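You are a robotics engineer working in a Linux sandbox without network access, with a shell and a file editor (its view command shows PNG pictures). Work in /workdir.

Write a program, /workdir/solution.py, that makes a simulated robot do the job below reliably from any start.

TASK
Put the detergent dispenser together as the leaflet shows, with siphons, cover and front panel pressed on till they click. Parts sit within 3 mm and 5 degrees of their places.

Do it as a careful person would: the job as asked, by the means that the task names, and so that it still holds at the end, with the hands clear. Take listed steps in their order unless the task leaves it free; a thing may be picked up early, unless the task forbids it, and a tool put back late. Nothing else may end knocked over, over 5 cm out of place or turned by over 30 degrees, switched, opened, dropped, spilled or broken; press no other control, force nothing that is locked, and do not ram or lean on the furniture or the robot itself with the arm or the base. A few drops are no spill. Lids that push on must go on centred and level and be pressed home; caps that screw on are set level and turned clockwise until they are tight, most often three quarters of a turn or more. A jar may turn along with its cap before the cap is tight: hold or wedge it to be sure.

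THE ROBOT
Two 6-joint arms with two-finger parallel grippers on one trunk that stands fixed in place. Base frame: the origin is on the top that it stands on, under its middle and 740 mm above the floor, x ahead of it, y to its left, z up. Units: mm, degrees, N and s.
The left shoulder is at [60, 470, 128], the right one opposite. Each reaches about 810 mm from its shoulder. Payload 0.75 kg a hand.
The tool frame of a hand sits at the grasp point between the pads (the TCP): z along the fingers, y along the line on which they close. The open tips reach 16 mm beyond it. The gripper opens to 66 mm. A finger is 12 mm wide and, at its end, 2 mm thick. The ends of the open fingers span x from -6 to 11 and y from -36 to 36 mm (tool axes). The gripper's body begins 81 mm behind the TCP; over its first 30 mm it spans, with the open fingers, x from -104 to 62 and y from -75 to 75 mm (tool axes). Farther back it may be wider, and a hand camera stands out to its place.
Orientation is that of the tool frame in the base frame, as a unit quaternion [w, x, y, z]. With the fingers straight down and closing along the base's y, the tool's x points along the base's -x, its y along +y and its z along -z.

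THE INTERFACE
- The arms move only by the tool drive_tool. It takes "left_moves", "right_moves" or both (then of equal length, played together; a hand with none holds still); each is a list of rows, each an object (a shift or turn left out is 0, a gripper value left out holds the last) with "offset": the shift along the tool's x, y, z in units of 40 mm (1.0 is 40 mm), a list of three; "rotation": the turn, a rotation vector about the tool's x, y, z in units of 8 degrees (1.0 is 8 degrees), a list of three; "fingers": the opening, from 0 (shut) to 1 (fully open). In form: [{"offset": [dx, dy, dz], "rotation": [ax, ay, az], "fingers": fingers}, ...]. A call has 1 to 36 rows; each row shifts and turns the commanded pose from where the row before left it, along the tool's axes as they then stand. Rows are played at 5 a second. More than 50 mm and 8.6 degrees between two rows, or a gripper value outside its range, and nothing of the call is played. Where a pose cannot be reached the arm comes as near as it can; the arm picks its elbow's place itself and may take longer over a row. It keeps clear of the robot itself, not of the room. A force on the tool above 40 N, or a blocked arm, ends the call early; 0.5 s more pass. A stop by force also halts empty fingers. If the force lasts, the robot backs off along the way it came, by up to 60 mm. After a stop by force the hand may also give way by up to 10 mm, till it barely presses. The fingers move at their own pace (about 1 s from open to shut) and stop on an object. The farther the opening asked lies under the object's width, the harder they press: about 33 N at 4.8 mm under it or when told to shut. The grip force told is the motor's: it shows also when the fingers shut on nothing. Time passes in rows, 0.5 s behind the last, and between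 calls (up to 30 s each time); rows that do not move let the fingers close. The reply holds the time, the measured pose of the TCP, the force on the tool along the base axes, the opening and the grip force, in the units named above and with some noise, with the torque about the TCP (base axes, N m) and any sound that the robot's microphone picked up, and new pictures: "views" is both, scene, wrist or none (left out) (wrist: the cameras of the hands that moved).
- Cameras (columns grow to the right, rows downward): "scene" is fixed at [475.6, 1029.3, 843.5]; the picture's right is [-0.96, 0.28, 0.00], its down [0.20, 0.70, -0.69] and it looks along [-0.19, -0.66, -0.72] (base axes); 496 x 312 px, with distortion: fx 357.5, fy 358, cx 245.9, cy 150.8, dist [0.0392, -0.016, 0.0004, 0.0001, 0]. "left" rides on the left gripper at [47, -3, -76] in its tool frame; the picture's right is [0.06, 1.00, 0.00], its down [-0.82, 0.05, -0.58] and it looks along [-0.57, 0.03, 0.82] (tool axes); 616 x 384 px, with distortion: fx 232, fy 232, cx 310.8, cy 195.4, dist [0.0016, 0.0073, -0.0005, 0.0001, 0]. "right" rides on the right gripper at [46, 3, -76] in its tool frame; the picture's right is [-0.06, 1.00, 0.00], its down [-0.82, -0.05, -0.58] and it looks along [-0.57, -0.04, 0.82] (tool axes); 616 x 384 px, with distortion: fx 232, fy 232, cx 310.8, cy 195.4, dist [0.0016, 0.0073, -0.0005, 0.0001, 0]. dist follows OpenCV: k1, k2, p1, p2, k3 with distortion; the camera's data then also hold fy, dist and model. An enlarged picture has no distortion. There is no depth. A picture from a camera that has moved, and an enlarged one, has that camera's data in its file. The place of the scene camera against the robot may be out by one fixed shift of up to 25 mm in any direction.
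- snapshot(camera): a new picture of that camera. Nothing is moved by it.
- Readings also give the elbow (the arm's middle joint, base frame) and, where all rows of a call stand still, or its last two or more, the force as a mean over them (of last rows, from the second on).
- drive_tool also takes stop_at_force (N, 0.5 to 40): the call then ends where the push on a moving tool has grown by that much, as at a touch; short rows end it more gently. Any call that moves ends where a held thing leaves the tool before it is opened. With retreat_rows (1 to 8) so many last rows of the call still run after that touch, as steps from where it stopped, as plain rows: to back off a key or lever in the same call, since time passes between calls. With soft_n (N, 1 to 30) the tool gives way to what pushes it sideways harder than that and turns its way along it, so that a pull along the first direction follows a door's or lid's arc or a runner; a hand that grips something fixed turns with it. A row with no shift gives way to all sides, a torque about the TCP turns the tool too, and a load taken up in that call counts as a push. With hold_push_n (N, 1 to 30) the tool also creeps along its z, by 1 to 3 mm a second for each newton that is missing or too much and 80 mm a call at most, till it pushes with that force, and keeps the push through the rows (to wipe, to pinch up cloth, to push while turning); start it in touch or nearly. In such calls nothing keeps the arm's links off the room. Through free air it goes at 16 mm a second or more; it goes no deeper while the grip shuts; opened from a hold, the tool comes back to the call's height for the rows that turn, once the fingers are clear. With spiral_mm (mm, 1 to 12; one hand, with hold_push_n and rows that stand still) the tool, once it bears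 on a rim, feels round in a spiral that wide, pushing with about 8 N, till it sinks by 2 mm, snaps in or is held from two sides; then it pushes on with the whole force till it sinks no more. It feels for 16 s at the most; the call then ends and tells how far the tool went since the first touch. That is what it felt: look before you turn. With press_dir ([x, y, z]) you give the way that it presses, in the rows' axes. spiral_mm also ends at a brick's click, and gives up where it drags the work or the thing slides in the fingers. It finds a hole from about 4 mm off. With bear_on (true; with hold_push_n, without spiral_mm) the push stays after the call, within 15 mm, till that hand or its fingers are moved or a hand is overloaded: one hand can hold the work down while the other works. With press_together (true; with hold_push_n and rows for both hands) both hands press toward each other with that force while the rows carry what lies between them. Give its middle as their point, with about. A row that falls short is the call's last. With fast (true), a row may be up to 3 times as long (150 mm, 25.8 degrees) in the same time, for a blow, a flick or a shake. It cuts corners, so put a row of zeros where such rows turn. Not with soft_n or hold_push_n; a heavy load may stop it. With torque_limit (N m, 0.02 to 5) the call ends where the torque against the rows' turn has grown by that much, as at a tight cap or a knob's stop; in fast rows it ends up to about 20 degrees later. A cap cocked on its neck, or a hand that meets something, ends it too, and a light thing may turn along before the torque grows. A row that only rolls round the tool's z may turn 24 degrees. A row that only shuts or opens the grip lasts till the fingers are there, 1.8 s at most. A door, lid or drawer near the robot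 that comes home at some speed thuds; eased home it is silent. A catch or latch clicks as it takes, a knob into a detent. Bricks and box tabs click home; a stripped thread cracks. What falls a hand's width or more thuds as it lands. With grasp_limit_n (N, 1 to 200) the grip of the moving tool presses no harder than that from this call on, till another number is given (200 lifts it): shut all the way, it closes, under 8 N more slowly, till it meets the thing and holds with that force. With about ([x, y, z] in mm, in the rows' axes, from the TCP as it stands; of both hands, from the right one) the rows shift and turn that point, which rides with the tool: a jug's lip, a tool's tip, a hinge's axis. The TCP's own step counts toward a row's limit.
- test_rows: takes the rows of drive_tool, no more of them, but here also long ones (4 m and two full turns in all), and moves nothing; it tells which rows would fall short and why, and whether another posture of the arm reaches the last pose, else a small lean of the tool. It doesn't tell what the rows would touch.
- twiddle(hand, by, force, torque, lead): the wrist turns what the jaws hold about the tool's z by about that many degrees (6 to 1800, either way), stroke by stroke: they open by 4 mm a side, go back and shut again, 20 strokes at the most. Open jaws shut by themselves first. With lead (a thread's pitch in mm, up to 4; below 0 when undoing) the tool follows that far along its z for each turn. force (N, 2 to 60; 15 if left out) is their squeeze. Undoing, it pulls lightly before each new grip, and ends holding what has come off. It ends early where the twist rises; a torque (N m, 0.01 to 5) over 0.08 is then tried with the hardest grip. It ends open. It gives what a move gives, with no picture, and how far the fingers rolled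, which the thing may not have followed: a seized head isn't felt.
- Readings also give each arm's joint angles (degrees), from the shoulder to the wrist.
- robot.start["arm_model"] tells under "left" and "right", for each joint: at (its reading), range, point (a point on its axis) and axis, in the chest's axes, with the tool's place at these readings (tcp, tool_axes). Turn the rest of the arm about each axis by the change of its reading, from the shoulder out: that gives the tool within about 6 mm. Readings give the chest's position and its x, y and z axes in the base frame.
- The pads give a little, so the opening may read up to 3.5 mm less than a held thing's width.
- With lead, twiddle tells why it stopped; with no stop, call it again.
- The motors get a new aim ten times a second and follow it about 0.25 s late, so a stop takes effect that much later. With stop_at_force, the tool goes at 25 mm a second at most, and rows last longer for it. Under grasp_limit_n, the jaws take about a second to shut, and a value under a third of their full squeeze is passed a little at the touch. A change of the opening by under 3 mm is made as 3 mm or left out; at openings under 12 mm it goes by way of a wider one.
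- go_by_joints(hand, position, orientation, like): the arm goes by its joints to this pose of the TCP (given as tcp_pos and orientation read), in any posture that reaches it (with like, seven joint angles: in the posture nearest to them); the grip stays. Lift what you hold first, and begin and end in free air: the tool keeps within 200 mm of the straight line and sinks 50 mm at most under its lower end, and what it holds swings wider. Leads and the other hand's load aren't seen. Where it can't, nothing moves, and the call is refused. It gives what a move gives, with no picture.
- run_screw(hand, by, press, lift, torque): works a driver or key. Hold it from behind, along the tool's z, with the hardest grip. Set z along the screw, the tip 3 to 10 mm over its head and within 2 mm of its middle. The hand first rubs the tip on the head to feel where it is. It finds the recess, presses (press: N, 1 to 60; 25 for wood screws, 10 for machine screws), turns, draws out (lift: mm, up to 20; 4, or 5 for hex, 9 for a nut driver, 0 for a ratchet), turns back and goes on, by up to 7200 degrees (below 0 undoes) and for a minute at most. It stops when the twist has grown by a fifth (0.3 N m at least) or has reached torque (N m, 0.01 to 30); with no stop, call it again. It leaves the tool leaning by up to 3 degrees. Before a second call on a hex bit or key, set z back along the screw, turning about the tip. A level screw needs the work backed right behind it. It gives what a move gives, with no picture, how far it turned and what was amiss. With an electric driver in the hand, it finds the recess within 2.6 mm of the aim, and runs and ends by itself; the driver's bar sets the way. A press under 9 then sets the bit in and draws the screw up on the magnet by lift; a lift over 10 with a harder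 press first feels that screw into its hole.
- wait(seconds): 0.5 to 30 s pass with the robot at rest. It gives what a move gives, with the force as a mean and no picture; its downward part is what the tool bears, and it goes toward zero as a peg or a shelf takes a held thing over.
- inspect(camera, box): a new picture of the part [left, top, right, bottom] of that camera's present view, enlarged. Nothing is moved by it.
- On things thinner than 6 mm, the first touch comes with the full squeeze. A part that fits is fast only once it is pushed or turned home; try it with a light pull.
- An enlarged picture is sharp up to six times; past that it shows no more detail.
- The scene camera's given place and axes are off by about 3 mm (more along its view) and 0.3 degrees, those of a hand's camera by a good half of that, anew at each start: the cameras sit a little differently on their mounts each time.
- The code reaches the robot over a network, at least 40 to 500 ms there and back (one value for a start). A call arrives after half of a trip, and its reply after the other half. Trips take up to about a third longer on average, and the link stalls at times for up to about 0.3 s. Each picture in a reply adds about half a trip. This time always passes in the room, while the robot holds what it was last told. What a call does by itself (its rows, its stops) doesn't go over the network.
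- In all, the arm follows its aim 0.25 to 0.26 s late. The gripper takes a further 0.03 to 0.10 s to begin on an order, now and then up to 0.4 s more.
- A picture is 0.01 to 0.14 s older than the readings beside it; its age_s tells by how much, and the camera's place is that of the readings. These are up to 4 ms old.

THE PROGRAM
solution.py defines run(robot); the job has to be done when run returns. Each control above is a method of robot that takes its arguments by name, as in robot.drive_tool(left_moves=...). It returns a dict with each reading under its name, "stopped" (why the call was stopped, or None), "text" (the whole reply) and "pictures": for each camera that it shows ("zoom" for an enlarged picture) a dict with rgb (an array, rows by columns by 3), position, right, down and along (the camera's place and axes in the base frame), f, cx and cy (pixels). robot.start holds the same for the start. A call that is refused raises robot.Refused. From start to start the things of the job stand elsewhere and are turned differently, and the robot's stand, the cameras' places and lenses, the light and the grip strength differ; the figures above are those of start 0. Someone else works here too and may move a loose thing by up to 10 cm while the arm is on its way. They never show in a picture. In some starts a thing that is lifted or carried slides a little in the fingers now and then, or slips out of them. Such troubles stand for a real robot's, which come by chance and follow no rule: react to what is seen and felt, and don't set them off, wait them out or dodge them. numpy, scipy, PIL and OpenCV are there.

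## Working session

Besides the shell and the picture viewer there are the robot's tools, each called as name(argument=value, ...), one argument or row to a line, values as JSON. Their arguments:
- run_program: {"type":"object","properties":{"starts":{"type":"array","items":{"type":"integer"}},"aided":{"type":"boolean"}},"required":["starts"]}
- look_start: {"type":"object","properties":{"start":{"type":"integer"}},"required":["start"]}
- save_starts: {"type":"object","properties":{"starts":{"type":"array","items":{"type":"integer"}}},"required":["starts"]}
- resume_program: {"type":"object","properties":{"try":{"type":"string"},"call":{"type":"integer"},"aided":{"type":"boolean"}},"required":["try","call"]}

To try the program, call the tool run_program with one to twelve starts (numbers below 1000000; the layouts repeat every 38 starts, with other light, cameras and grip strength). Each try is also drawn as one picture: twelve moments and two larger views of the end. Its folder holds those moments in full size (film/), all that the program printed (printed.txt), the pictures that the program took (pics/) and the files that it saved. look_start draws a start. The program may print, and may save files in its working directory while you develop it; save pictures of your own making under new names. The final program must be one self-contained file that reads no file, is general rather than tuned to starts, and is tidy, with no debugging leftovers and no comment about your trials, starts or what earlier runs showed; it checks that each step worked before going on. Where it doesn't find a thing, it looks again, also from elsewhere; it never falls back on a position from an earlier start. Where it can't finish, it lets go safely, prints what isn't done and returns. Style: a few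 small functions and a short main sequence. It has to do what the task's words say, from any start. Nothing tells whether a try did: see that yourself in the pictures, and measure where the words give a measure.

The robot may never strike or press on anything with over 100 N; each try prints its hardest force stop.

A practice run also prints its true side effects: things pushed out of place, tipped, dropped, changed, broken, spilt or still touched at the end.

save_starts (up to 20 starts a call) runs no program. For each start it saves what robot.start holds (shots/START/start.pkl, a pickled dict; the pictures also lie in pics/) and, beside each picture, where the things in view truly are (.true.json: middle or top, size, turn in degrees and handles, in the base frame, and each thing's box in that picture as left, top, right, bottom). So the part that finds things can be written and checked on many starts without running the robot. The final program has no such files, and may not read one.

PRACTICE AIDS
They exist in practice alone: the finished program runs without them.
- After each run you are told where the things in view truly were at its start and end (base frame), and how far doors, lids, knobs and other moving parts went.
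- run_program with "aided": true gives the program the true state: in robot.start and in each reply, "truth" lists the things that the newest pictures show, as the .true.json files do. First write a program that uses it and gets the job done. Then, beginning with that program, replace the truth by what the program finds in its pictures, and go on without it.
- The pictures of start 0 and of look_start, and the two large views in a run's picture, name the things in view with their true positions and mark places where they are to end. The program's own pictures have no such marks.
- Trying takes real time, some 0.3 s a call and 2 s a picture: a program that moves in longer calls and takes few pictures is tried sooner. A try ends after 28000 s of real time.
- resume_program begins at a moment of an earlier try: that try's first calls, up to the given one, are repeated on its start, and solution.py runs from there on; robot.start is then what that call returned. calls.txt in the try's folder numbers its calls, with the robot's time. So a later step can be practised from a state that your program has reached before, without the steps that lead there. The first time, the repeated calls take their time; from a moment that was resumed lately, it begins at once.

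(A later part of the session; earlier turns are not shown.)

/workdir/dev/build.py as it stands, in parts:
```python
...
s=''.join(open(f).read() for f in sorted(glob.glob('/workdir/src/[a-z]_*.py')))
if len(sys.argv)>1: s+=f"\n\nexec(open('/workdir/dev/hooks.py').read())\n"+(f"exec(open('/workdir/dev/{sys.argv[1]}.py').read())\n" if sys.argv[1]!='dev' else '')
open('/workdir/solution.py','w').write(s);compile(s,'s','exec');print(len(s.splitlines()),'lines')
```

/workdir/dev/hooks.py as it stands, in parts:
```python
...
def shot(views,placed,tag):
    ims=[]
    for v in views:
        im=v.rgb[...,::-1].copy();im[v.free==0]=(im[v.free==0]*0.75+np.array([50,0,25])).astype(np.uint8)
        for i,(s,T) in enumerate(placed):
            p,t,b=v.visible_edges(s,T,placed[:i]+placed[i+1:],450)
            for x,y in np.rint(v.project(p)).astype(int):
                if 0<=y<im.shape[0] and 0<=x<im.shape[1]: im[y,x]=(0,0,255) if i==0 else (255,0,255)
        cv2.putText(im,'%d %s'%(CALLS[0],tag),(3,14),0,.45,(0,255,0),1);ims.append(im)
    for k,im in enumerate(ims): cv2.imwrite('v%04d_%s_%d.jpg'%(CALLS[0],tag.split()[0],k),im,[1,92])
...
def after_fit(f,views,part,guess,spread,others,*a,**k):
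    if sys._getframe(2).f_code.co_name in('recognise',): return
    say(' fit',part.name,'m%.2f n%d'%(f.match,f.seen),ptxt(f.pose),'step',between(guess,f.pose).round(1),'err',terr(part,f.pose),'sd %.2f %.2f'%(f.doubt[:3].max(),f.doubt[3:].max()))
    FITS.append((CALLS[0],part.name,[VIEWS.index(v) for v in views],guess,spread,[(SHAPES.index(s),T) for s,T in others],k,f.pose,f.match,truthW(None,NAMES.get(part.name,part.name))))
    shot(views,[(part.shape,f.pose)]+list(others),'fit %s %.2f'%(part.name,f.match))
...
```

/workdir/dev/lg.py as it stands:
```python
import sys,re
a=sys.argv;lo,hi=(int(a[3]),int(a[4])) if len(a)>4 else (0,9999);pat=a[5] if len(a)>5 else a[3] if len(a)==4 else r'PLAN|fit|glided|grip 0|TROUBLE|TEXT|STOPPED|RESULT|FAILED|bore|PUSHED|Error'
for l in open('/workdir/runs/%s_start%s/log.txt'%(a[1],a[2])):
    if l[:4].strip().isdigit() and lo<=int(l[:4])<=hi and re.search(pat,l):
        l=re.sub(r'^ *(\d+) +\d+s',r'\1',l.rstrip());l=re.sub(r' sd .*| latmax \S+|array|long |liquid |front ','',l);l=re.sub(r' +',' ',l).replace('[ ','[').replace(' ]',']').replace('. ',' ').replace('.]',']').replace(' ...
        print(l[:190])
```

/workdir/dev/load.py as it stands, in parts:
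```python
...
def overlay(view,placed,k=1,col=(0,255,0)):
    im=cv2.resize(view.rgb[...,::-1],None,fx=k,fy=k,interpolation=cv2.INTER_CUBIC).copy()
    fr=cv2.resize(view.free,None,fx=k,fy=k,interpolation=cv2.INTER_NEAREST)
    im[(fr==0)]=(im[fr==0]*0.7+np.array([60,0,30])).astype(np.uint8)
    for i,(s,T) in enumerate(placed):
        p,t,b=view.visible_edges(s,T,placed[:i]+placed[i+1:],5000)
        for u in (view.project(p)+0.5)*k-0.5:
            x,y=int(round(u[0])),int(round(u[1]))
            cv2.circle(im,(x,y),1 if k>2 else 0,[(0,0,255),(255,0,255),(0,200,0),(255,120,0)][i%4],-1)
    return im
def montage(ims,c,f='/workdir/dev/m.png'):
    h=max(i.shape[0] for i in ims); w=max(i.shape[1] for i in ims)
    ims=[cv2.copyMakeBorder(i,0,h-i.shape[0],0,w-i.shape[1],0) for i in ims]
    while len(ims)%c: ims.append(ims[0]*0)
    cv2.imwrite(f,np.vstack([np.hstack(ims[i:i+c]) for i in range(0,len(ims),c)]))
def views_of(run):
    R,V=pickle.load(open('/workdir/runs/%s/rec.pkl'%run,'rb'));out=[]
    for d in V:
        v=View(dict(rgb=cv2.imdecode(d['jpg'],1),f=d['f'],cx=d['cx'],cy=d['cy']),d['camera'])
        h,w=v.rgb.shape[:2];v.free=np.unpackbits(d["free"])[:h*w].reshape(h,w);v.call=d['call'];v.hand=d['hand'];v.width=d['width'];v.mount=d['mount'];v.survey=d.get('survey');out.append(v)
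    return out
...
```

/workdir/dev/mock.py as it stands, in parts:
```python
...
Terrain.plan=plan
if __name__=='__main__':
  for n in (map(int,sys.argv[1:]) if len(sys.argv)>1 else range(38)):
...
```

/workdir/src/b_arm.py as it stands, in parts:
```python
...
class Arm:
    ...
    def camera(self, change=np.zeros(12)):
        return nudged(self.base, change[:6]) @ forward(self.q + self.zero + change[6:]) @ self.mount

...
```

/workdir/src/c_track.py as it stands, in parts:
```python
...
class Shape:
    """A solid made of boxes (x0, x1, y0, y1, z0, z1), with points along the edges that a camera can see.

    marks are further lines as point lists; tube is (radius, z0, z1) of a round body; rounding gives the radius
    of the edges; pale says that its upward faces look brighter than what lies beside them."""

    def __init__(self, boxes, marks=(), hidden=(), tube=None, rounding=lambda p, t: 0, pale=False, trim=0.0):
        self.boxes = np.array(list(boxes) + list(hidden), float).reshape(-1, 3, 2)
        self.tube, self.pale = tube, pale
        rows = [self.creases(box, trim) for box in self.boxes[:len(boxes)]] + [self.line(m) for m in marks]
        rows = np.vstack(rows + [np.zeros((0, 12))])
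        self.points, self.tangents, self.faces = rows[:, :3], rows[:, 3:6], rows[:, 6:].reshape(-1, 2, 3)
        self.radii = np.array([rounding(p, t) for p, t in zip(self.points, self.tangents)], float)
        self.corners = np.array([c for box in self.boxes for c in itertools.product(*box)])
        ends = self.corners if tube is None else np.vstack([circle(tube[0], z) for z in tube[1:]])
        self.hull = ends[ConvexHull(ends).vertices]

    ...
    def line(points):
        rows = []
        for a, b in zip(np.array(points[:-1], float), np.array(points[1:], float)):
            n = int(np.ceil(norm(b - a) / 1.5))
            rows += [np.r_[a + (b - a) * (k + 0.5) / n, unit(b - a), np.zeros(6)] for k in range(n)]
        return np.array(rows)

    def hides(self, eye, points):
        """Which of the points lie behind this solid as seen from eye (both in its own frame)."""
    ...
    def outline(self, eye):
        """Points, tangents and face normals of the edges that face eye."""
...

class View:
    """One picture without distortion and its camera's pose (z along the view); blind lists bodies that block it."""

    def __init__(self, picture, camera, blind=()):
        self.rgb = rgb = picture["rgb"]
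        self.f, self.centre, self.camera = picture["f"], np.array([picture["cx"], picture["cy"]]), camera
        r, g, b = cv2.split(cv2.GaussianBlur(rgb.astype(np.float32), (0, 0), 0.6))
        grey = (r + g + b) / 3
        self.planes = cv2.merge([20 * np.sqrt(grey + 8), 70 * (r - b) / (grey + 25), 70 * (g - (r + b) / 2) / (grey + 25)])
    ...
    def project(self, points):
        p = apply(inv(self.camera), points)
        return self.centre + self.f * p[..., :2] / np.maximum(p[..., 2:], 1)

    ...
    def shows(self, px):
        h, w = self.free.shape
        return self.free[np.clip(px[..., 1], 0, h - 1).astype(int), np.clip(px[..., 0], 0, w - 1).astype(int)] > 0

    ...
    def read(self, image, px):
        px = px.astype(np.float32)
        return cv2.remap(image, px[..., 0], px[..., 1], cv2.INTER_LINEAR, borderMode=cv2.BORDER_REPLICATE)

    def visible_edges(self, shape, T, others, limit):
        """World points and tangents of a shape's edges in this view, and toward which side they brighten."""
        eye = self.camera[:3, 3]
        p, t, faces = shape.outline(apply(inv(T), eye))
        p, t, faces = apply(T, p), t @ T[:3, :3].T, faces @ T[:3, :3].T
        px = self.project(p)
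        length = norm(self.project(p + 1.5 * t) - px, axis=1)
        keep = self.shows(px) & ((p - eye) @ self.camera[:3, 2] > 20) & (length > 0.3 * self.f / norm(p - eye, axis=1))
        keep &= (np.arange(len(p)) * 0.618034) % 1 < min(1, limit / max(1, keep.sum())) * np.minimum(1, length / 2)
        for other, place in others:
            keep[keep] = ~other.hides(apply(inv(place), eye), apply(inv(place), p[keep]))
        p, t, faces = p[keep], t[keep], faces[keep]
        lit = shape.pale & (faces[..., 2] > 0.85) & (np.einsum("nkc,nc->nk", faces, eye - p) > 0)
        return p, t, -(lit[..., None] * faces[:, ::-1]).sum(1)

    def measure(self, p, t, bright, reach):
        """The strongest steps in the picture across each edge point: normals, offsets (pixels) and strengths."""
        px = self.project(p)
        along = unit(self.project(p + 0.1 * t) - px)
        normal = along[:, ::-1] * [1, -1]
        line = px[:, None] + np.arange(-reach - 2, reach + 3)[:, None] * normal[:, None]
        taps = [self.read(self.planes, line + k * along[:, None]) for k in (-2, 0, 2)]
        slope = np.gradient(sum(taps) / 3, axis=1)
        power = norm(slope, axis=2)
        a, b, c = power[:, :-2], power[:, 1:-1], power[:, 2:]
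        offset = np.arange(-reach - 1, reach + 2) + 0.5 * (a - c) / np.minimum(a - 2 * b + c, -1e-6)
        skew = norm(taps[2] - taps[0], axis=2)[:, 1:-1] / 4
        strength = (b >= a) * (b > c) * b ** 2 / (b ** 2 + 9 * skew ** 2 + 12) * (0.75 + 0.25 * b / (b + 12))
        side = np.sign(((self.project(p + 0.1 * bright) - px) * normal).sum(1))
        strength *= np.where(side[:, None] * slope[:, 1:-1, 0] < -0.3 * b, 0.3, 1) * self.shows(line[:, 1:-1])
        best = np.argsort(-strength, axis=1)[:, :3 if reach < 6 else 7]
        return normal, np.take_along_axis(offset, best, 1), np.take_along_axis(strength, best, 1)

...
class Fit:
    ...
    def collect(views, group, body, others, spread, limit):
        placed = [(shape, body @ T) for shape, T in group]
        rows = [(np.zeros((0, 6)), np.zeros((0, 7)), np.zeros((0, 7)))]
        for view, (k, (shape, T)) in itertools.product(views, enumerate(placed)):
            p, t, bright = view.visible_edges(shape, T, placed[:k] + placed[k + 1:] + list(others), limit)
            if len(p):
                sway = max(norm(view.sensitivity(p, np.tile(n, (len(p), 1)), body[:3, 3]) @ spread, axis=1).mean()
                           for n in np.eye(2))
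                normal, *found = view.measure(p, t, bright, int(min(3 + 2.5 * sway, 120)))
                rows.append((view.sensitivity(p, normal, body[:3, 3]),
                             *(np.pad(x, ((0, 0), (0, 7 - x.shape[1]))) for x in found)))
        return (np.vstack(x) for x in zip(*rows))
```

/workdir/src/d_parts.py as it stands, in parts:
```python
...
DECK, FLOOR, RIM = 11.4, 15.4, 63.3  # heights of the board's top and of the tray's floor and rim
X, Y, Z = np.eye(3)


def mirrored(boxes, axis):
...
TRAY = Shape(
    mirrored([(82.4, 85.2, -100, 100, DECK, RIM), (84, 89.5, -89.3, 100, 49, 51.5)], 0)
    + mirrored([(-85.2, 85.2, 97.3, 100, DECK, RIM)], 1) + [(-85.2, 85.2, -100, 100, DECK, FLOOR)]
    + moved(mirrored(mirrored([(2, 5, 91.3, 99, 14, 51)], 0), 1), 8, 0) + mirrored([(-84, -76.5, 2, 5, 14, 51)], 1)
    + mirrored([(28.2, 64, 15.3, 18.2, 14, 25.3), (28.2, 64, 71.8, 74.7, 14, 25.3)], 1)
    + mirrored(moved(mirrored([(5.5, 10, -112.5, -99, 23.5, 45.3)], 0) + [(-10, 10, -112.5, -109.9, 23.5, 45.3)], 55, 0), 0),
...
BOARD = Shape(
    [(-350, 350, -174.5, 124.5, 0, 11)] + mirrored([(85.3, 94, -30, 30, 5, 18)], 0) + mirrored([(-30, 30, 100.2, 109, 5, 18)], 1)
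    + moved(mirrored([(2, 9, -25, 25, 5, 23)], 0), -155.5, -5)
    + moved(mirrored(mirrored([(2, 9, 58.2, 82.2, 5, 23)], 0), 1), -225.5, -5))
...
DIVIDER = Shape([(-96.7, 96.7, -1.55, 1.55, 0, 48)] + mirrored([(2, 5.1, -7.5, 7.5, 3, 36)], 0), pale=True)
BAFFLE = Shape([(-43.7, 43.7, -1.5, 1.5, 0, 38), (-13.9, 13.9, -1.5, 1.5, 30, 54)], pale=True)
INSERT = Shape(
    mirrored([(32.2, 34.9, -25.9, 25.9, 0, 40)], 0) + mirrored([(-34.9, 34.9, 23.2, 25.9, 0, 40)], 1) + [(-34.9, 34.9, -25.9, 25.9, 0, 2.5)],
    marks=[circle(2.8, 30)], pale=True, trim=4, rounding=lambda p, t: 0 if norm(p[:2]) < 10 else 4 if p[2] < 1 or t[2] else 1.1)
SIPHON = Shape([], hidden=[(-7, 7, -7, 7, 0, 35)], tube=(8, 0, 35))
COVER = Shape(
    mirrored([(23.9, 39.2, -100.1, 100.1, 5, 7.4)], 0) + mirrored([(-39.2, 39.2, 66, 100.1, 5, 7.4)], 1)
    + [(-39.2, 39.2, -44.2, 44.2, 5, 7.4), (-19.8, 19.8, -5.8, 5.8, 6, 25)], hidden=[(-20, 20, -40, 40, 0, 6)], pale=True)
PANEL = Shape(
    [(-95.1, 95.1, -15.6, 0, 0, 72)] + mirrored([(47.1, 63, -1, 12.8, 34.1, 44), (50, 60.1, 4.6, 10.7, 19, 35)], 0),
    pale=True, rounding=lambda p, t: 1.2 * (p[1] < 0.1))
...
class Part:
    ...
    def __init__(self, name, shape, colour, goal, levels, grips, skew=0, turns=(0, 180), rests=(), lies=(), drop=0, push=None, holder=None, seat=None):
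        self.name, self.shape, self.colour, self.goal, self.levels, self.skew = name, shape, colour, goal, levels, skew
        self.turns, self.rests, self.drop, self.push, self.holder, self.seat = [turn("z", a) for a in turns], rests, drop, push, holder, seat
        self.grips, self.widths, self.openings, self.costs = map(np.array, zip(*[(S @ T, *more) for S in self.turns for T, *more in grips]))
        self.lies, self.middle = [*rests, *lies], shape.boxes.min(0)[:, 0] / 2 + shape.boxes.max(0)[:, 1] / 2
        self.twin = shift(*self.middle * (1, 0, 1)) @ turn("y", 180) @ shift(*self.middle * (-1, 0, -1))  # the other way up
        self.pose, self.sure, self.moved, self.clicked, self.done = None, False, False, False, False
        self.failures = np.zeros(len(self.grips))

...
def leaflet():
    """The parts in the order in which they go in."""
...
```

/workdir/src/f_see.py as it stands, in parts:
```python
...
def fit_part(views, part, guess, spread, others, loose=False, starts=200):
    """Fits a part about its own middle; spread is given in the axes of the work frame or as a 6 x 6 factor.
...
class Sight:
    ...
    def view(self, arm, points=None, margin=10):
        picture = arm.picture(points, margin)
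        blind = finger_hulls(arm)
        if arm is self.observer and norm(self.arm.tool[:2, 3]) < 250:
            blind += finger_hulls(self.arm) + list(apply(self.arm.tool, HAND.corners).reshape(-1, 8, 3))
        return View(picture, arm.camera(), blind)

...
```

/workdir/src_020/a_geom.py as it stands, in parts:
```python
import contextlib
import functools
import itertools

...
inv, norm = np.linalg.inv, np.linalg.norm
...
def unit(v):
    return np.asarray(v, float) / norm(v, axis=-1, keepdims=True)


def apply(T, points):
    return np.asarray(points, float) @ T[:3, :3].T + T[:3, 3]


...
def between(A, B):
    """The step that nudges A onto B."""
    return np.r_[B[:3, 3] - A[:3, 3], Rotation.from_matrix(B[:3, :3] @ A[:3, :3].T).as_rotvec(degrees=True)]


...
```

View /workdir/dev/m.png

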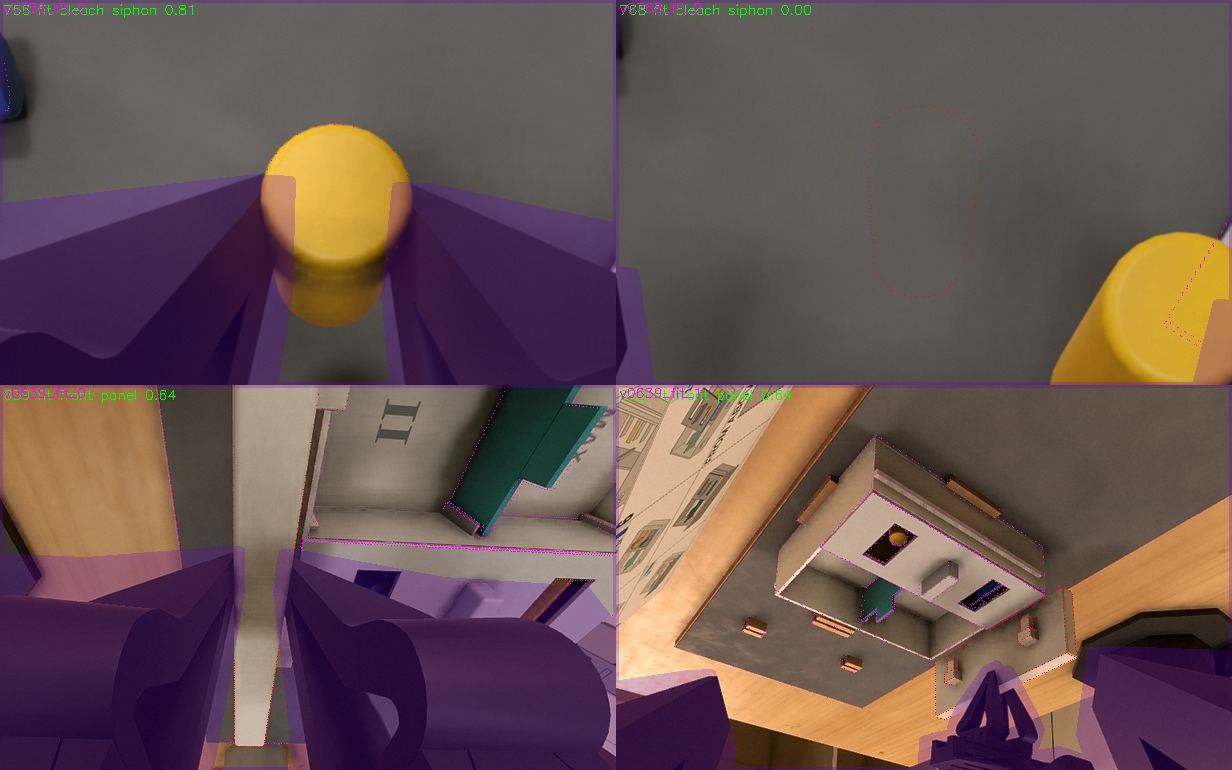

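```bash
cd /workdir; python3 dev/lg.py 021 34 437 600 'fit|glided|PUSHED' | cut -c1-150 | head -16; cat > dev/fshow.py <<'E'
exec(open('/workdir/dev/load.py').read())
P={p.name:p for p in leaflet()};ims=[];SH=[TRAY,BOARD,DIVIDER,BAFFLE,INSERT,SIPHON,COVER,PANEL]
run=sys.argv[1];V=views_of(run);F=pickle.load(open('runs/%s/fits.pkl'%run,'rb'))
for a in sys.argv[2:]:
    c,name,vi,guess,spread,others,k,T,m,tr=max([f for f in F if f[0]==int(a)],key=lambda f:f[8]);part=P[name]
    for i in vi:
        v=V[i];px=v.project(apply(T,part.shape.corners));lo=np.clip(px.min(0)-40,0,None).astype(int);hi=(px.max(0)+40).astype(int)
        k=3;im=overlay(v,[(part.shape,T)]+[(SH[j],U) for j,U in others],k)[lo[1]*k:hi[1]*k,lo[0]*k:hi[0]*k];z=min(640/im.shape[1],480/im.shape[0]);ims.append(cv2.resize(im,None,fx=z,fy=z,interpolation=cv2.INTER_AREA))
montage(ims,4 if max(i.shape[1] for i in ims)<420 else 2)
E
```

```text
437 fit divider m0.62 n348 [8.3 0.5 15.2] [-89.6 -0.1 -0.6] step [0.3 -0.3 1.7 -0.4 0.4 0.6] err [-0.6 -0.7 0.2]
437 fit divider m0.58 n373 [7.8 0.4 15.3] [-89.6 -0.2 -1.4] step [-0.2 0.4 -0.1 -0.2 1.4 0.4] err [-0.8 -0.7 0.3]
441 fit baffle m0.72 n237 [-155.2 -5.5 13.1] [-90.1 -2.1 0.3] step [0.1 -0.5 1.3 -1.7 0 -0.1] err [-1.2 0.7 2.1]
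456 glided left 0.6 off [0.4 -0.1 0.6 0.1 -0.3 -0.2] w17.3 17.2:4 14.9:4 12.3:4 3.8:4 0.6:4
461 fit baffle m0.50 n237 [-37.8 -1.5 75.2] [-18.1 2.9 -0.5] step [0.6 0.8 -1.4 0.7 2.6 -0.1] err [0.3 -0.7 1.2]
465 fit baffle m0.50 n258 [-41.9 -1.9 68.4] [-18 0.5 -0.8] step [-3.8 -1.6 -2.8 -1 0.6 0] err [-4.1 -2.8 -1.6]
478 glided left -0.8 off [0.1 -0.8 -0.8 -0.4 0 -0.1] w2.2 11.6:2 8.4:4 6.5:4 4.8:4 3.0:4 -0.8:2
482 fit baffle m0.52 n230 [-40.9 -0.5 54.2] [0.4 -0.5 -0.1] step [-2.4 -2.9 -1.2 -1.3 -0.6 0.2] err [-5.7 -3.8 -2.8]
500 glided left 5.1 off [-2.2 -0.2 5.1 0.3 0.1 0.7] w2.2 6.5:5 5.4:7 5.5:9 5.3:11 5.3:12 5.1:15 5.1:-0
510 fit baffle m0.51 n227 [-41 -0.6 56.3] [0.1 0.6 -0.1] step [-0.3 -2.9 -0.1 -1.4 0.4 -0.1] err [-5.3 -3.8 -2.7]
527 glided left 5.8 off [-1.8 0.1 5.8 0.5 0.1 0.2] w2.2 5.9:7 5.8:8 5.7:11 5.6:10 5.6:11 5.5:14 5.8:-1
533 fit baffle m0.50 n227 [-40.1 -0.7 54.3] [0.3 1.9 -0.3] step [-3.1 -3 -1.2 -1.5 2.2 0.2] err [-6.7 -3.9 -4.7]
543 glided left 5.5 off [-2.1 0.8 5.5 0.5 0.1 0.7] w2.2 8.4:6 7.4:6 5.5:8 5.5:10 5.4:9 5.3:13 5.5:2
553 fit baffle m0.45 n236 [-38 1.3 57.6] [-0.3 3.5 -1.1] step [-0.1 -2.9 5.4 -1.4 3.1 0.2] err [-5.2 -2.9 -3.4]
553 PUSHED 7.8
563 fit baffle m0.48 n219 [-28.5 1.3 75.1] [-18.6 1.2 2.1] step [3 -0.3 0.4 0 1.4 0.1] err [-0.7 -1 1.1]
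```

```bash
cd /workdir; python3 dev/fshow.py 021_start34 465 482
```

```text
(no output)
```

View /workdir/dev/m.png

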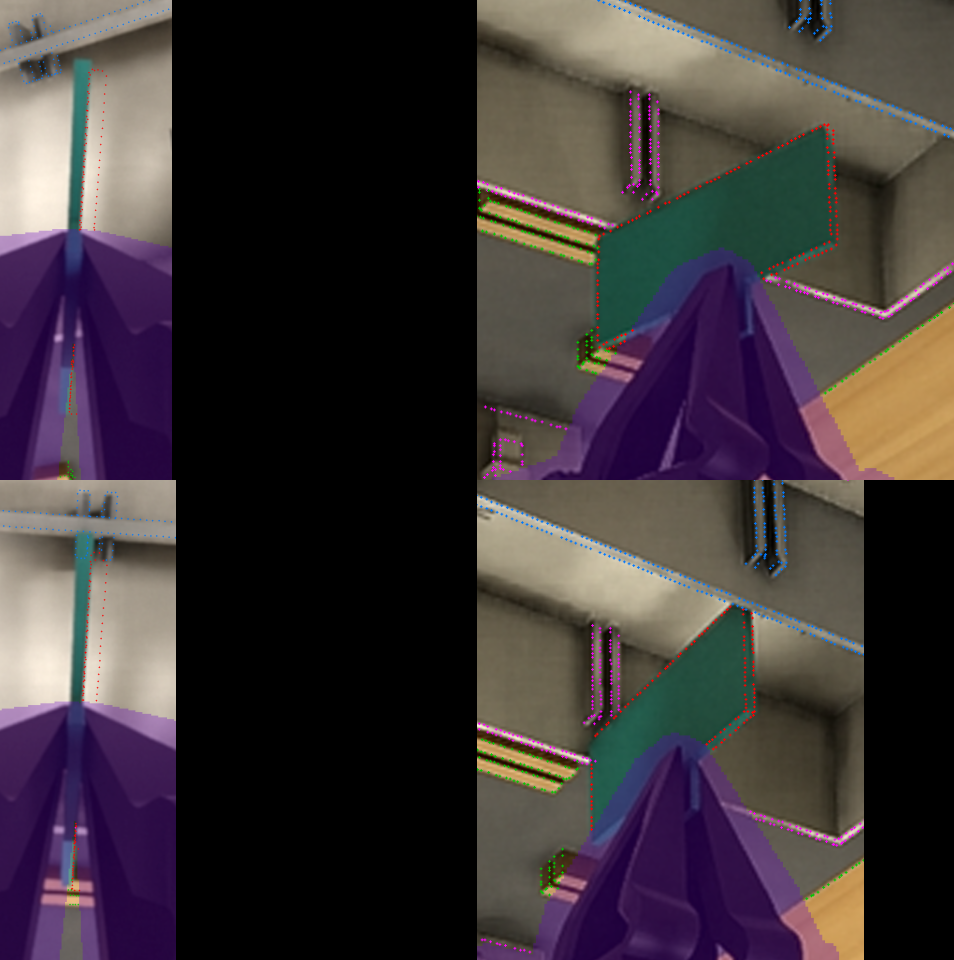

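```bash
cd /workdir; cat > dev/t26.py <<'E'
exec(open('/workdir/dev/load.py').read())
P={p.name:p for p in leaflet()};SH=[TRAY,BOARD,DIVIDER,BAFFLE,INSERT,SIPHON,COVER,PANEL];by={}
def stats(name,v,shape,T,others):
    eye=v.camera[:3,3];p,t,faces=shape.outline(apply(inv(T),eye));p0=p
    p,t,faces=apply(T,p),t@T[:3,:3].T,faces@T[:3,:3].T;px=v.project(p);keep=v.shows(px)&(norm(v.project(p+1.5*t)-px,axis=1)>.3*v.f/norm(p-eye,axis=1))
    for o,U in others: keep[keep]=~o.hides(apply(inv(U),eye),apply(inv(U),p[keep]))
    p,t,faces,px,p0=p[keep],t[keep],faces[keep],px[keep],p0[keep]
    if len(p)<5: return
    seen=np.einsum('nkc,nc->nk',faces,eye-p)>0;top=(faces[...,2]>.85)&seen
    inward=np.where((seen.sum(1)==2)[:,None],-(top[...,None]*faces[:,::-1]).sum(1),-(seen[...,None]*faces[:,::-1]).sum(1))
    if shape.tube: inward=apply(T,(0,0,17))-p
    along=unit(v.project(p+.1*t)-px);n=along[:,::-1]*[1,-1];side=np.sign(((v.project(p+.1*inward)-px)*n).sum(1));side[side==0]=1;n=n*side[:,None]
    prof=v.read(v.planes,px[:,None]+np.arange(-3,4)[:,None]*n[:,None]);sl=np.gradient(prof,axis=1)[:,2:5];k=norm(sl,axis=2).argmax(1);sl=sl[np.arange(len(p)),k]
    _,off,st=v.measure(p,t,0*p,3);like=(st*np.exp(-.5*off**2)).max(1)
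    for i in range(0,len(p),2):
        cls=('crease' if seen[i].sum()==2 else 'silh')+('-top' if top[i].any() else '-side')
        by.setdefault((name,cls),[]).append(np.r_[sl[i],like[i],prof[i,5,1:]])
for run in sys.argv[1:]:
    V=views_of(run);F=pickle.load(open('runs/%s/fits.pkl'%run,'rb'));n={}
    for c,name,vi,guess,spread,others,k,T,m,tr in F:
        part=P[name]
        if tr is None or norm(apply(T,part.middle)-tr[0]-(0,-1.3*('panel' in name),.7))>1.8 or n.get(name,0)>12: continue
        n[name]=n.get(name,0)+1;oth=[(SH[j],U) for j,U in others]
        for i in vi:
            stats(name,V[i],part.shape,T,oth)
            if len(vi)==2 and 'div' in name: stats('tray',V[i],TRAY,np.eye(4),oth[1:]+[(part.shape,T)]);stats('board',V[i],BOARD,np.eye(4),oth[:1]+oth[2:]+[(part.shape,T)])
for k in sorted(by):
    d=np.array(by[k]);s=d[norm(d[:,:3],axis=1)>3]
    if len(s)>20: print('%-16s %-11s n%5d like %.2f'%(*k,len(d),d[:,3].mean()),'slope med',np.median(s[:,:3],0).round(1),'pos',(s[:,:3]>0).mean(0).round(2),'in',np.percentile(d[:,4:],[10,50,90],axis=0).T.round().tolist())
E
python3 dev/t26.py 021_start8 021_start34 021_start33 021_start39
```

```text
bleach insert    crease-side n  132 like 0.07 slope med [-3.4  0.4 -0.1] pos [0.   0.75 0.33] in [[70.0, 76.0, 81.0], [5.0, 7.0, 12.0]]
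bleach insert    crease-top  n 1383 like 0.53 slope med [11.7 -4.5 -0.2] pos [0.91 0.08 0.42] in [[59.0, 70.0, 80.0], [7.0, 12.0, 15.0]]
bleach insert    silh-side   n 1652 like 0.54 slope med [12.   8.6  1.4] pos [0.69 0.9  0.95] in [[33.0, 58.0, 78.0], [1.0, 6.0, 13.0]]
bleach insert    silh-top    n 1360 like 0.69 slope med [23.7  6.3  3.1] pos [0.91 0.73 0.96] in [[61.0, 71.0, 81.0], [7.0, 12.0, 15.0]]
bleach siphon    silh-side   n  784 like 0.65 slope med [10.4  7.8  2.1] pos [0.76 0.82 0.94] in [[58.0, 76.0, 85.0], [4.0, 10.0, 17.0]]
board            crease-side n  715 like 0.21 slope med [-6.7  3.7 -0.1] pos [0.32 0.77 0.46] in [[12.0, 37.0, 54.0], [-3.0, 1.0, 3.0]]
board            crease-top  n 7641 like 0.66 slope med [13.1 -7.1  0.1] pos [0.66 0.06 0.58] in [[-3.0, 22.0, 44.0], [-1.0, 0.0, 3.0]]
board            silh-side   n 5424 like 0.69 slope med [-19.9   7.3  -0.2] pos [0.07 0.98 0.33] in [[35.0, 52.0, 64.0], [-4.0, 1.0, 2.0]]
board            silh-top    n 6874 like 0.71 slope med [-17.4  -7.   -0.3] pos [0.36 0.38 0.27] in [[-1.0, 22.0, 43.0], [-2.0, 1.0, 3.0]]
cover            crease-side n   59 like 0.12 slope med [-6.4  0.6  0. ] pos [0.31 0.73 0.58] in [[10.0, 18.0, 26.0], [-1.0, 1.0, 2.0]]
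cover            crease-top  n 3132 like 0.69 slope med [25.7 -2.2 -0.1] pos [0.97 0.06 0.4 ] in [[5.0, 10.0, 18.0], [-1.0, -0.0, 2.0]]
cover            silh-side   n 3269 like 0.51 slope med [15.9 -1.3 -0. ] pos [0.74 0.26 0.46] in [[5.0, 11.0, 22.0], [-1.0, -0.0, 2.0]]
cover            silh-top    n 2845 like 0.63 slope med [24.8 -1.  -0. ] pos [0.93 0.21 0.45] in [[5.0, 10.0, 18.0], [-1.0, -0.0, 2.0]]
front panel      crease-side n  564 like 0.57 slope med [-12.1   2.7  -0. ] pos [0.16 0.88 0.44] in [[19.0, 27.0, 33.0], [-1.0, -0.0, 3.0]]
front panel      crease-top  n 1158 like 0.61 slope med [19.8 -1.9 -0. ] pos [0.93 0.07 0.41] in [[13.0, 18.0, 23.0], [-1.0, -0.0, 3.0]]
front panel      silh-side   n 2683 like 0.51 slope med [ 5.6 -0.4  0. ] pos [0.58 0.43 0.58] in [[15.0, 23.0, 29.0], [-1.0, -0.0, 3.0]]
front panel      silh-top    n 2322 like 0.70 slope med [26.3 -1.3  0.1] pos [0.98 0.23 0.7 ] in [[9.0, 13.0, 21.0], [-0.0, 0.0, 3.0]]
liquid baffle    crease-side n  142 like 0.30 slope med [-0.4  5.9 -3.1] pos [0.46 0.8  0.24] in [[-27.0, -4.0, 6.0], [9.0, 14.0, 24.0]]
liquid baffle    crease-top  n  423 like 0.59 slope med [13.1 -0.8 -0.5] pos [0.82 0.45 0.46] in [[-32.0, -18.0, -1.0], [11.0, 19.0, 25.0]]
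liquid baffle    silh-side   n  893 like 0.69 slope med [ -8.9 -10.4   5.7] pos [0.34 0.06 0.95] in [[-31.0, -20.0, -2.0], [12.0, 21.0, 26.0]]
liquid baffle    silh-top    n  770 like 0.68 slope med [  4.1 -11.3   5.5] pos [0.56 0.01 0.99] in [[-32.0, -26.0, -17.0], [16.0, 21.0, 24.0]]
long divider     crease-side n  983 like 0.59 slope med [18.3  0.  -0. ] pos [0.6  0.51 0.48] in [[1.0, 9.0, 21.0], [-1.0, 1.0, 2.0]]
long divider     crease-top  n 3295 like 0.73 slope med [29.4 -1.7 -0.1] pos [0.94 0.11 0.33] in [[-3.0, 7.0, 15.0], [-1.0, -0.0, 2.0]]
long divider     silh-side   n 4384 like 0.60 slope med [-11.    0.2  -0. ] pos [0.4  0.56 0.47] in [[1.0, 12.0, 22.0], [-1.0, 0.0, 2.0]]
long divider     silh-top    n 3972 like 0.64 slope med [18.6 -1.4 -0.1] pos [0.82 0.14 0.29] in [[-0.0, 7.0, 14.0], [-1.0, -0.0, 1.0]]
softener insert  crease-side n  264 like 0.16 slope med [-3.4 -0.3  0.1] pos [0.18 0.45 0.66] in [[-29.0, -25.0, -16.0], [-2.0, -1.0, -0.0]]
softener insert  crease-top  n 1679 like 0.53 slope med [12.6  3.6  0.2] pos [0.93 0.87 0.69] in [[-48.0, -36.0, -23.0], [-4.0, -3.0, -2.0]]
softener insert  silh-side   n 2714 like 0.44 slope med [ 6.5 -7.7 -0.4] pos [0.63 0.07 0.21] in [[-39.0, -13.0, 9.0], [-4.0, -2.0, -0.0]]
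softener insert  silh-top    n 1701 like 0.66 slope med [15.4 -8.9 -0.2] pos [0.78 0.26 0.46] in [[-48.0, -38.0, -24.0], [-5.0, -3.0, -1.0]]
softener siphon  silh-side   n  982 like 0.64 slope med [ 5.  -8.8 -0.5] pos [0.64 0.13 0.29] in [[-53.0, -38.0, -19.0], [-5.0, -3.0, -2.0]]
tray             crease-side n 2699 like 0.59 slope med [-19.6   0.9   0. ] pos [0.3  0.69 0.53] in [[4.0, 15.0, 24.0], [-1.0, 1.0, 3.0]]
tray             crease-top  n11527 like 0.66 slope med [21.2 -1.8 -0.1] pos [0.88 0.09 0.32] in [[-1.0, 12.0, 20.0], [-0.0, 1.0, 3.0]]
tray             silh-side   n12873 like 0.52 slope med [11.7  0.9  0.2] pos [0.74 0.64 0.67] in [[-3.0, 15.0, 29.0], [-1.0, 1.0, 3.0]]
tray             silh-top    n 9662 like 0.69 slope med [31.4 -1.  -0. ] pos [0.91 0.3  0.46] in [[-1.0, 12.0, 19.0], [-0.0, 1.0, 3.0]]
```

```bash
cd /workdir; cat > dev/ed.py <<'E'
def sub(f,a,b,n=1):
    f=f if '/' in f else '/workdir/src/'+[x for x in __import__('os').listdir('/workdir/src') if x.startswith(f)][0]
    s=open(f).read();assert s.count(a)>=1,(f,a);open(f,'w').write(s.replace(a,b) if n==0 else s.replace(a,b,n))
def span(f,a,b,new):
    f=f if '/' in f else '/workdir/src/'+[x for x in __import__('os').listdir('/workdir/src') if x.startswith(f)][0]
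    s=open(f).read();i=s.index(a);j=s.index(b,i) if b else len(s);open(f,'w').write(s[:i]+new+s[j:])
E
cat > dev/bench.py <<'E'
# replays recorded fits against the truth: bench.py verbose-name runs... [-- statements]
import os
os.environ['OMP_NUM_THREADS']=os.environ['OPENBLAS_NUM_THREADS']='1'
exec(open('/workdir/dev/load.py').read())
cv2.setNumThreads(1)
A=sys.argv[2:];ex=A[A.index('--')+1:] if '--' in A else [];runs=A[:A.index('--')] if '--' in A else A
for a in ex: exec(a)
from multiprocessing import Pool
P={p.name:p for p in leaflet()};SH=[TRAY,BOARD,DIVIDER,BAFFLE,INSERT,SIPHON,COVER,PANEL]
def one(run):
    V=views_of(run);F=pickle.load(open('runs/%s/fits.pkl'%run,'rb'));out=[];n={};seen=set()
    for c,name,vi,guess,spread,others,k,T,m,tr in F:
        part=P[name]
        if tr is None or c in seen or n.get(name,0)>25: continue
        t=tr[0]+(0,-1.3*('panel' in name and abs(T[2,2])>.9),.6)
        if norm(apply(guess,part.middle)-t)>9: continue
        seen.add(c);n[name]=n.get(name,0)+1
        f=fit_part([V[i] for i in vi],part,guess,spread,[(SH[j],U) for j,U in others],**k)
        out.append((run,c,name,len(vi),apply(T,part.middle)-t,m,apply(f.pose,part.middle)-t,f.match,between(T,f.pose)))
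    return out
if __name__=='__main__':
    t=time.time();by={}
    for run,c,name,nv,e0,m0,e1,m1,d in sum(Pool(2).map(one,runs),[]):
        by.setdefault((name.split()[-1],nv),[]).append((norm(e0),m0,norm(e1),m1))
        if sys.argv[1] in name and (norm(e1)>2.5 or norm(d)>1.5): print(run[-2:],c,name[-8:],nv,e0.round(1),'%.2f'%m0,'->',e1.round(1),'%.2f'%m1,d[3:].round(1))
    for n in sorted(by):
        d=np.array(by[n]);print('%-8s %d n%3d'%(*n,len(d)),'old %.2f bad %d m%.2f'%(np.median(d[:,0]),(d[:,0]>2.7).sum(),d[:,1].mean()),'| new %.2f bad %d m%.2f min %.2f'%(np.median(d[:,2]),(d[:,2]>2.7).sum(),d[:,3].mean(),d[:,3].min()))
    print('%.0fs'%(time.time()-t))
E
python3 - <<'E'
exec(open('/workdir/dev/ed.py').read())
sub('a_',"import contextlib\n","import contextlib\nimport copy\n")
sub('c_','''    of the edges; pale says that its upward faces look brighter than what lies beside them."""
''','''    of the edges; pale says that its upward faces look brighter than what lies beside them, and tint which way
    its colour differs from that behind it."""
''')
sub('c_',"self.tube, self.pale = tube, pale","self.tube, self.pale, self.tint = tube, pale, np.zeros(3)")
sub('c_','''        """World points and tangents of a shape's edges in this view, and toward which side they brighten."""''',
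'''        """World points and tangents of a shape's edges in this view, a side of each, and how the picture changes toward it."""''')
span('c_',"        lit = shape.pale & (faces","        \"\"\"The strongest steps",'''        seen = np.einsum("nkc,nc->nk", faces, eye - p) > 0
        lit = shape.pale & (faces[..., 2] > 0.85) & seen
        tinted = ((seen.sum(1) == 1) | bool(shape.tube))[:, None] & shape.tint.any()
        side = -(np.where(tinted, seen, lit)[..., None] * faces[:, ::-1]).sum(1)
        side += apply(T, shape.corners.mean(0)) - p if shape.tube else 0
        return p, t, side, np.where(tinted, shape.tint, (1, 0, 0))

    def measure(self, p, t, side, change, reach):
''')
span('c_',"        side = np.sign(((self.project(p + 0.1 * bright)","        best = np.argsort(-strength",'''        change = change * np.sign(((self.project(p + 0.1 * side) - px) * normal).sum(1, keepdims=True))
        wrong = np.einsum("nkc,nc->nk", slope[:, 1:-1], change) < -0.3 * b
        strength *= np.where(wrong, np.where(change[:, :1] == 0, WRONG, 0.3), 1) * self.shows(line[:, 1:-1])
''')
sub('c_',"class View:","WRONG=0.15\nclass View:")
sub('c_',"p, t, bright = view.visible_edges(","p, t, *looks = view.visible_edges(")
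sub('c_',"view.measure(p, t, bright, int","view.measure(p, t, *looks, int")
sub('d_',"X, Y, Z = np.eye(3)\n","X, Y, Z = np.eye(3)\nTINTS = {\"pale\": (0, 0, 0), \"teal\": (0, -1, 2.5), \"yellow\": (0, 1, 3), \"blue\": (0, -2, 0)}  # in a view's planes\n")
sub('d_',"= name, shape, colour, goal, levels, skew\n","= name, copy.copy(shape), colour, goal, levels, skew\n        self.shape.tint = np.array(TINTS[colour])\n")
sub('/workdir/dev/load.py',"p,t,b=view.visible_edges","p,t,*b=view.visible_edges")
sub('/workdir/dev/hooks.py',"p,t,b=v.visible_edges","p,t,*b=v.visible_edges")
sub('/workdir/dev/hooks.py',"(SHAPES.index(s),T)","([x.boxes is s.boxes for x in SHAPES].index(True),T)")
E
python3 dev/bench.py baffle 021_start8 021_start34 021_start33 021_start39
```

```text
34 441 d baffle 1 [-1.2  0.7  1.5] 0.72 -> [-1.3  1.  -0. ] 0.73 [ 2.3 -0.  -0. ]
34 465 d baffle 2 [-4.1 -2.8 -2.2] 0.50 -> [-1.4 -0.4  0.2] 0.57 [ 0.4 -0.7  0. ]
34 482 d baffle 2 [-5.7 -3.8 -3.4] 0.52 -> [-1.6 -0.8  0.5] 0.59 [0.4 0.4 0. ]
34 510 d baffle 2 [-5.3 -3.8 -3.3] 0.51 -> [-1.1 -0.8  0.3] 0.60 [0.3 0.4 0. ]
34 533 d baffle 2 [-6.7 -3.9 -5.3] 0.50 -> [-2.3 -0.9 -1.6] 0.56 [ 0.4  0.7 -0. ]
33 115 d baffle 2 [1.6 0.3 3.5] 0.43 -> [2.2 0.5 3.3] 0.52 [-0.4  1.5  0. ]
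33 118 d baffle 2 [ 0.6 -0.6  1.9] 0.49 -> [2.6 0.3 2.6] 0.54 [ 0.5 -1.3  0.4]
baffle   1 n  3 old 0.81 bad 0 m0.71 | new 0.82 bad 0 m0.72 min 0.66
baffle   2 n 19 old 1.41 bad 5 m0.52 | new 1.42 bad 3 m0.59 min 0.52
cover    1 n  2 old 1.31 bad 0 m0.75 | new 1.31 bad 0 m0.75 min 0.74
cover    2 n  6 old 0.52 bad 0 m0.59 | new 0.52 bad 0 m0.59 min 0.52
divider  1 n 10 old 1.59 bad 2 m0.71 | new 1.59 bad 2 m0.71 min 0.57
divider  2 n 45 old 1.03 bad 4 m0.59 | new 1.03 bad 4 m0.59 min 0.47
insert   1 n 15 old 1.63 bad 6 m0.53 | new 1.29 bad 6 m0.54 min 0.42
insert   2 n 31 old 1.57 bad 8 m0.46 | new 1.57 bad 9 m0.44 min 0.18
panel    1 n  5 old 1.71 bad 1 m0.72 | new 1.71 bad 1 m0.72 min 0.69
panel    2 n 13 old 0.83 bad 0 m0.60 | new 0.83 bad 0 m0.60 min 0.53
siphon   1 n 29 old 1.19 bad 4 m0.73 | new 1.19 bad 5 m0.74 min 0.64
siphon   2 n 12 old 1.27 bad 0 m0.60 | new 1.29 bad 0 m0.58 min 0.49
42s
```

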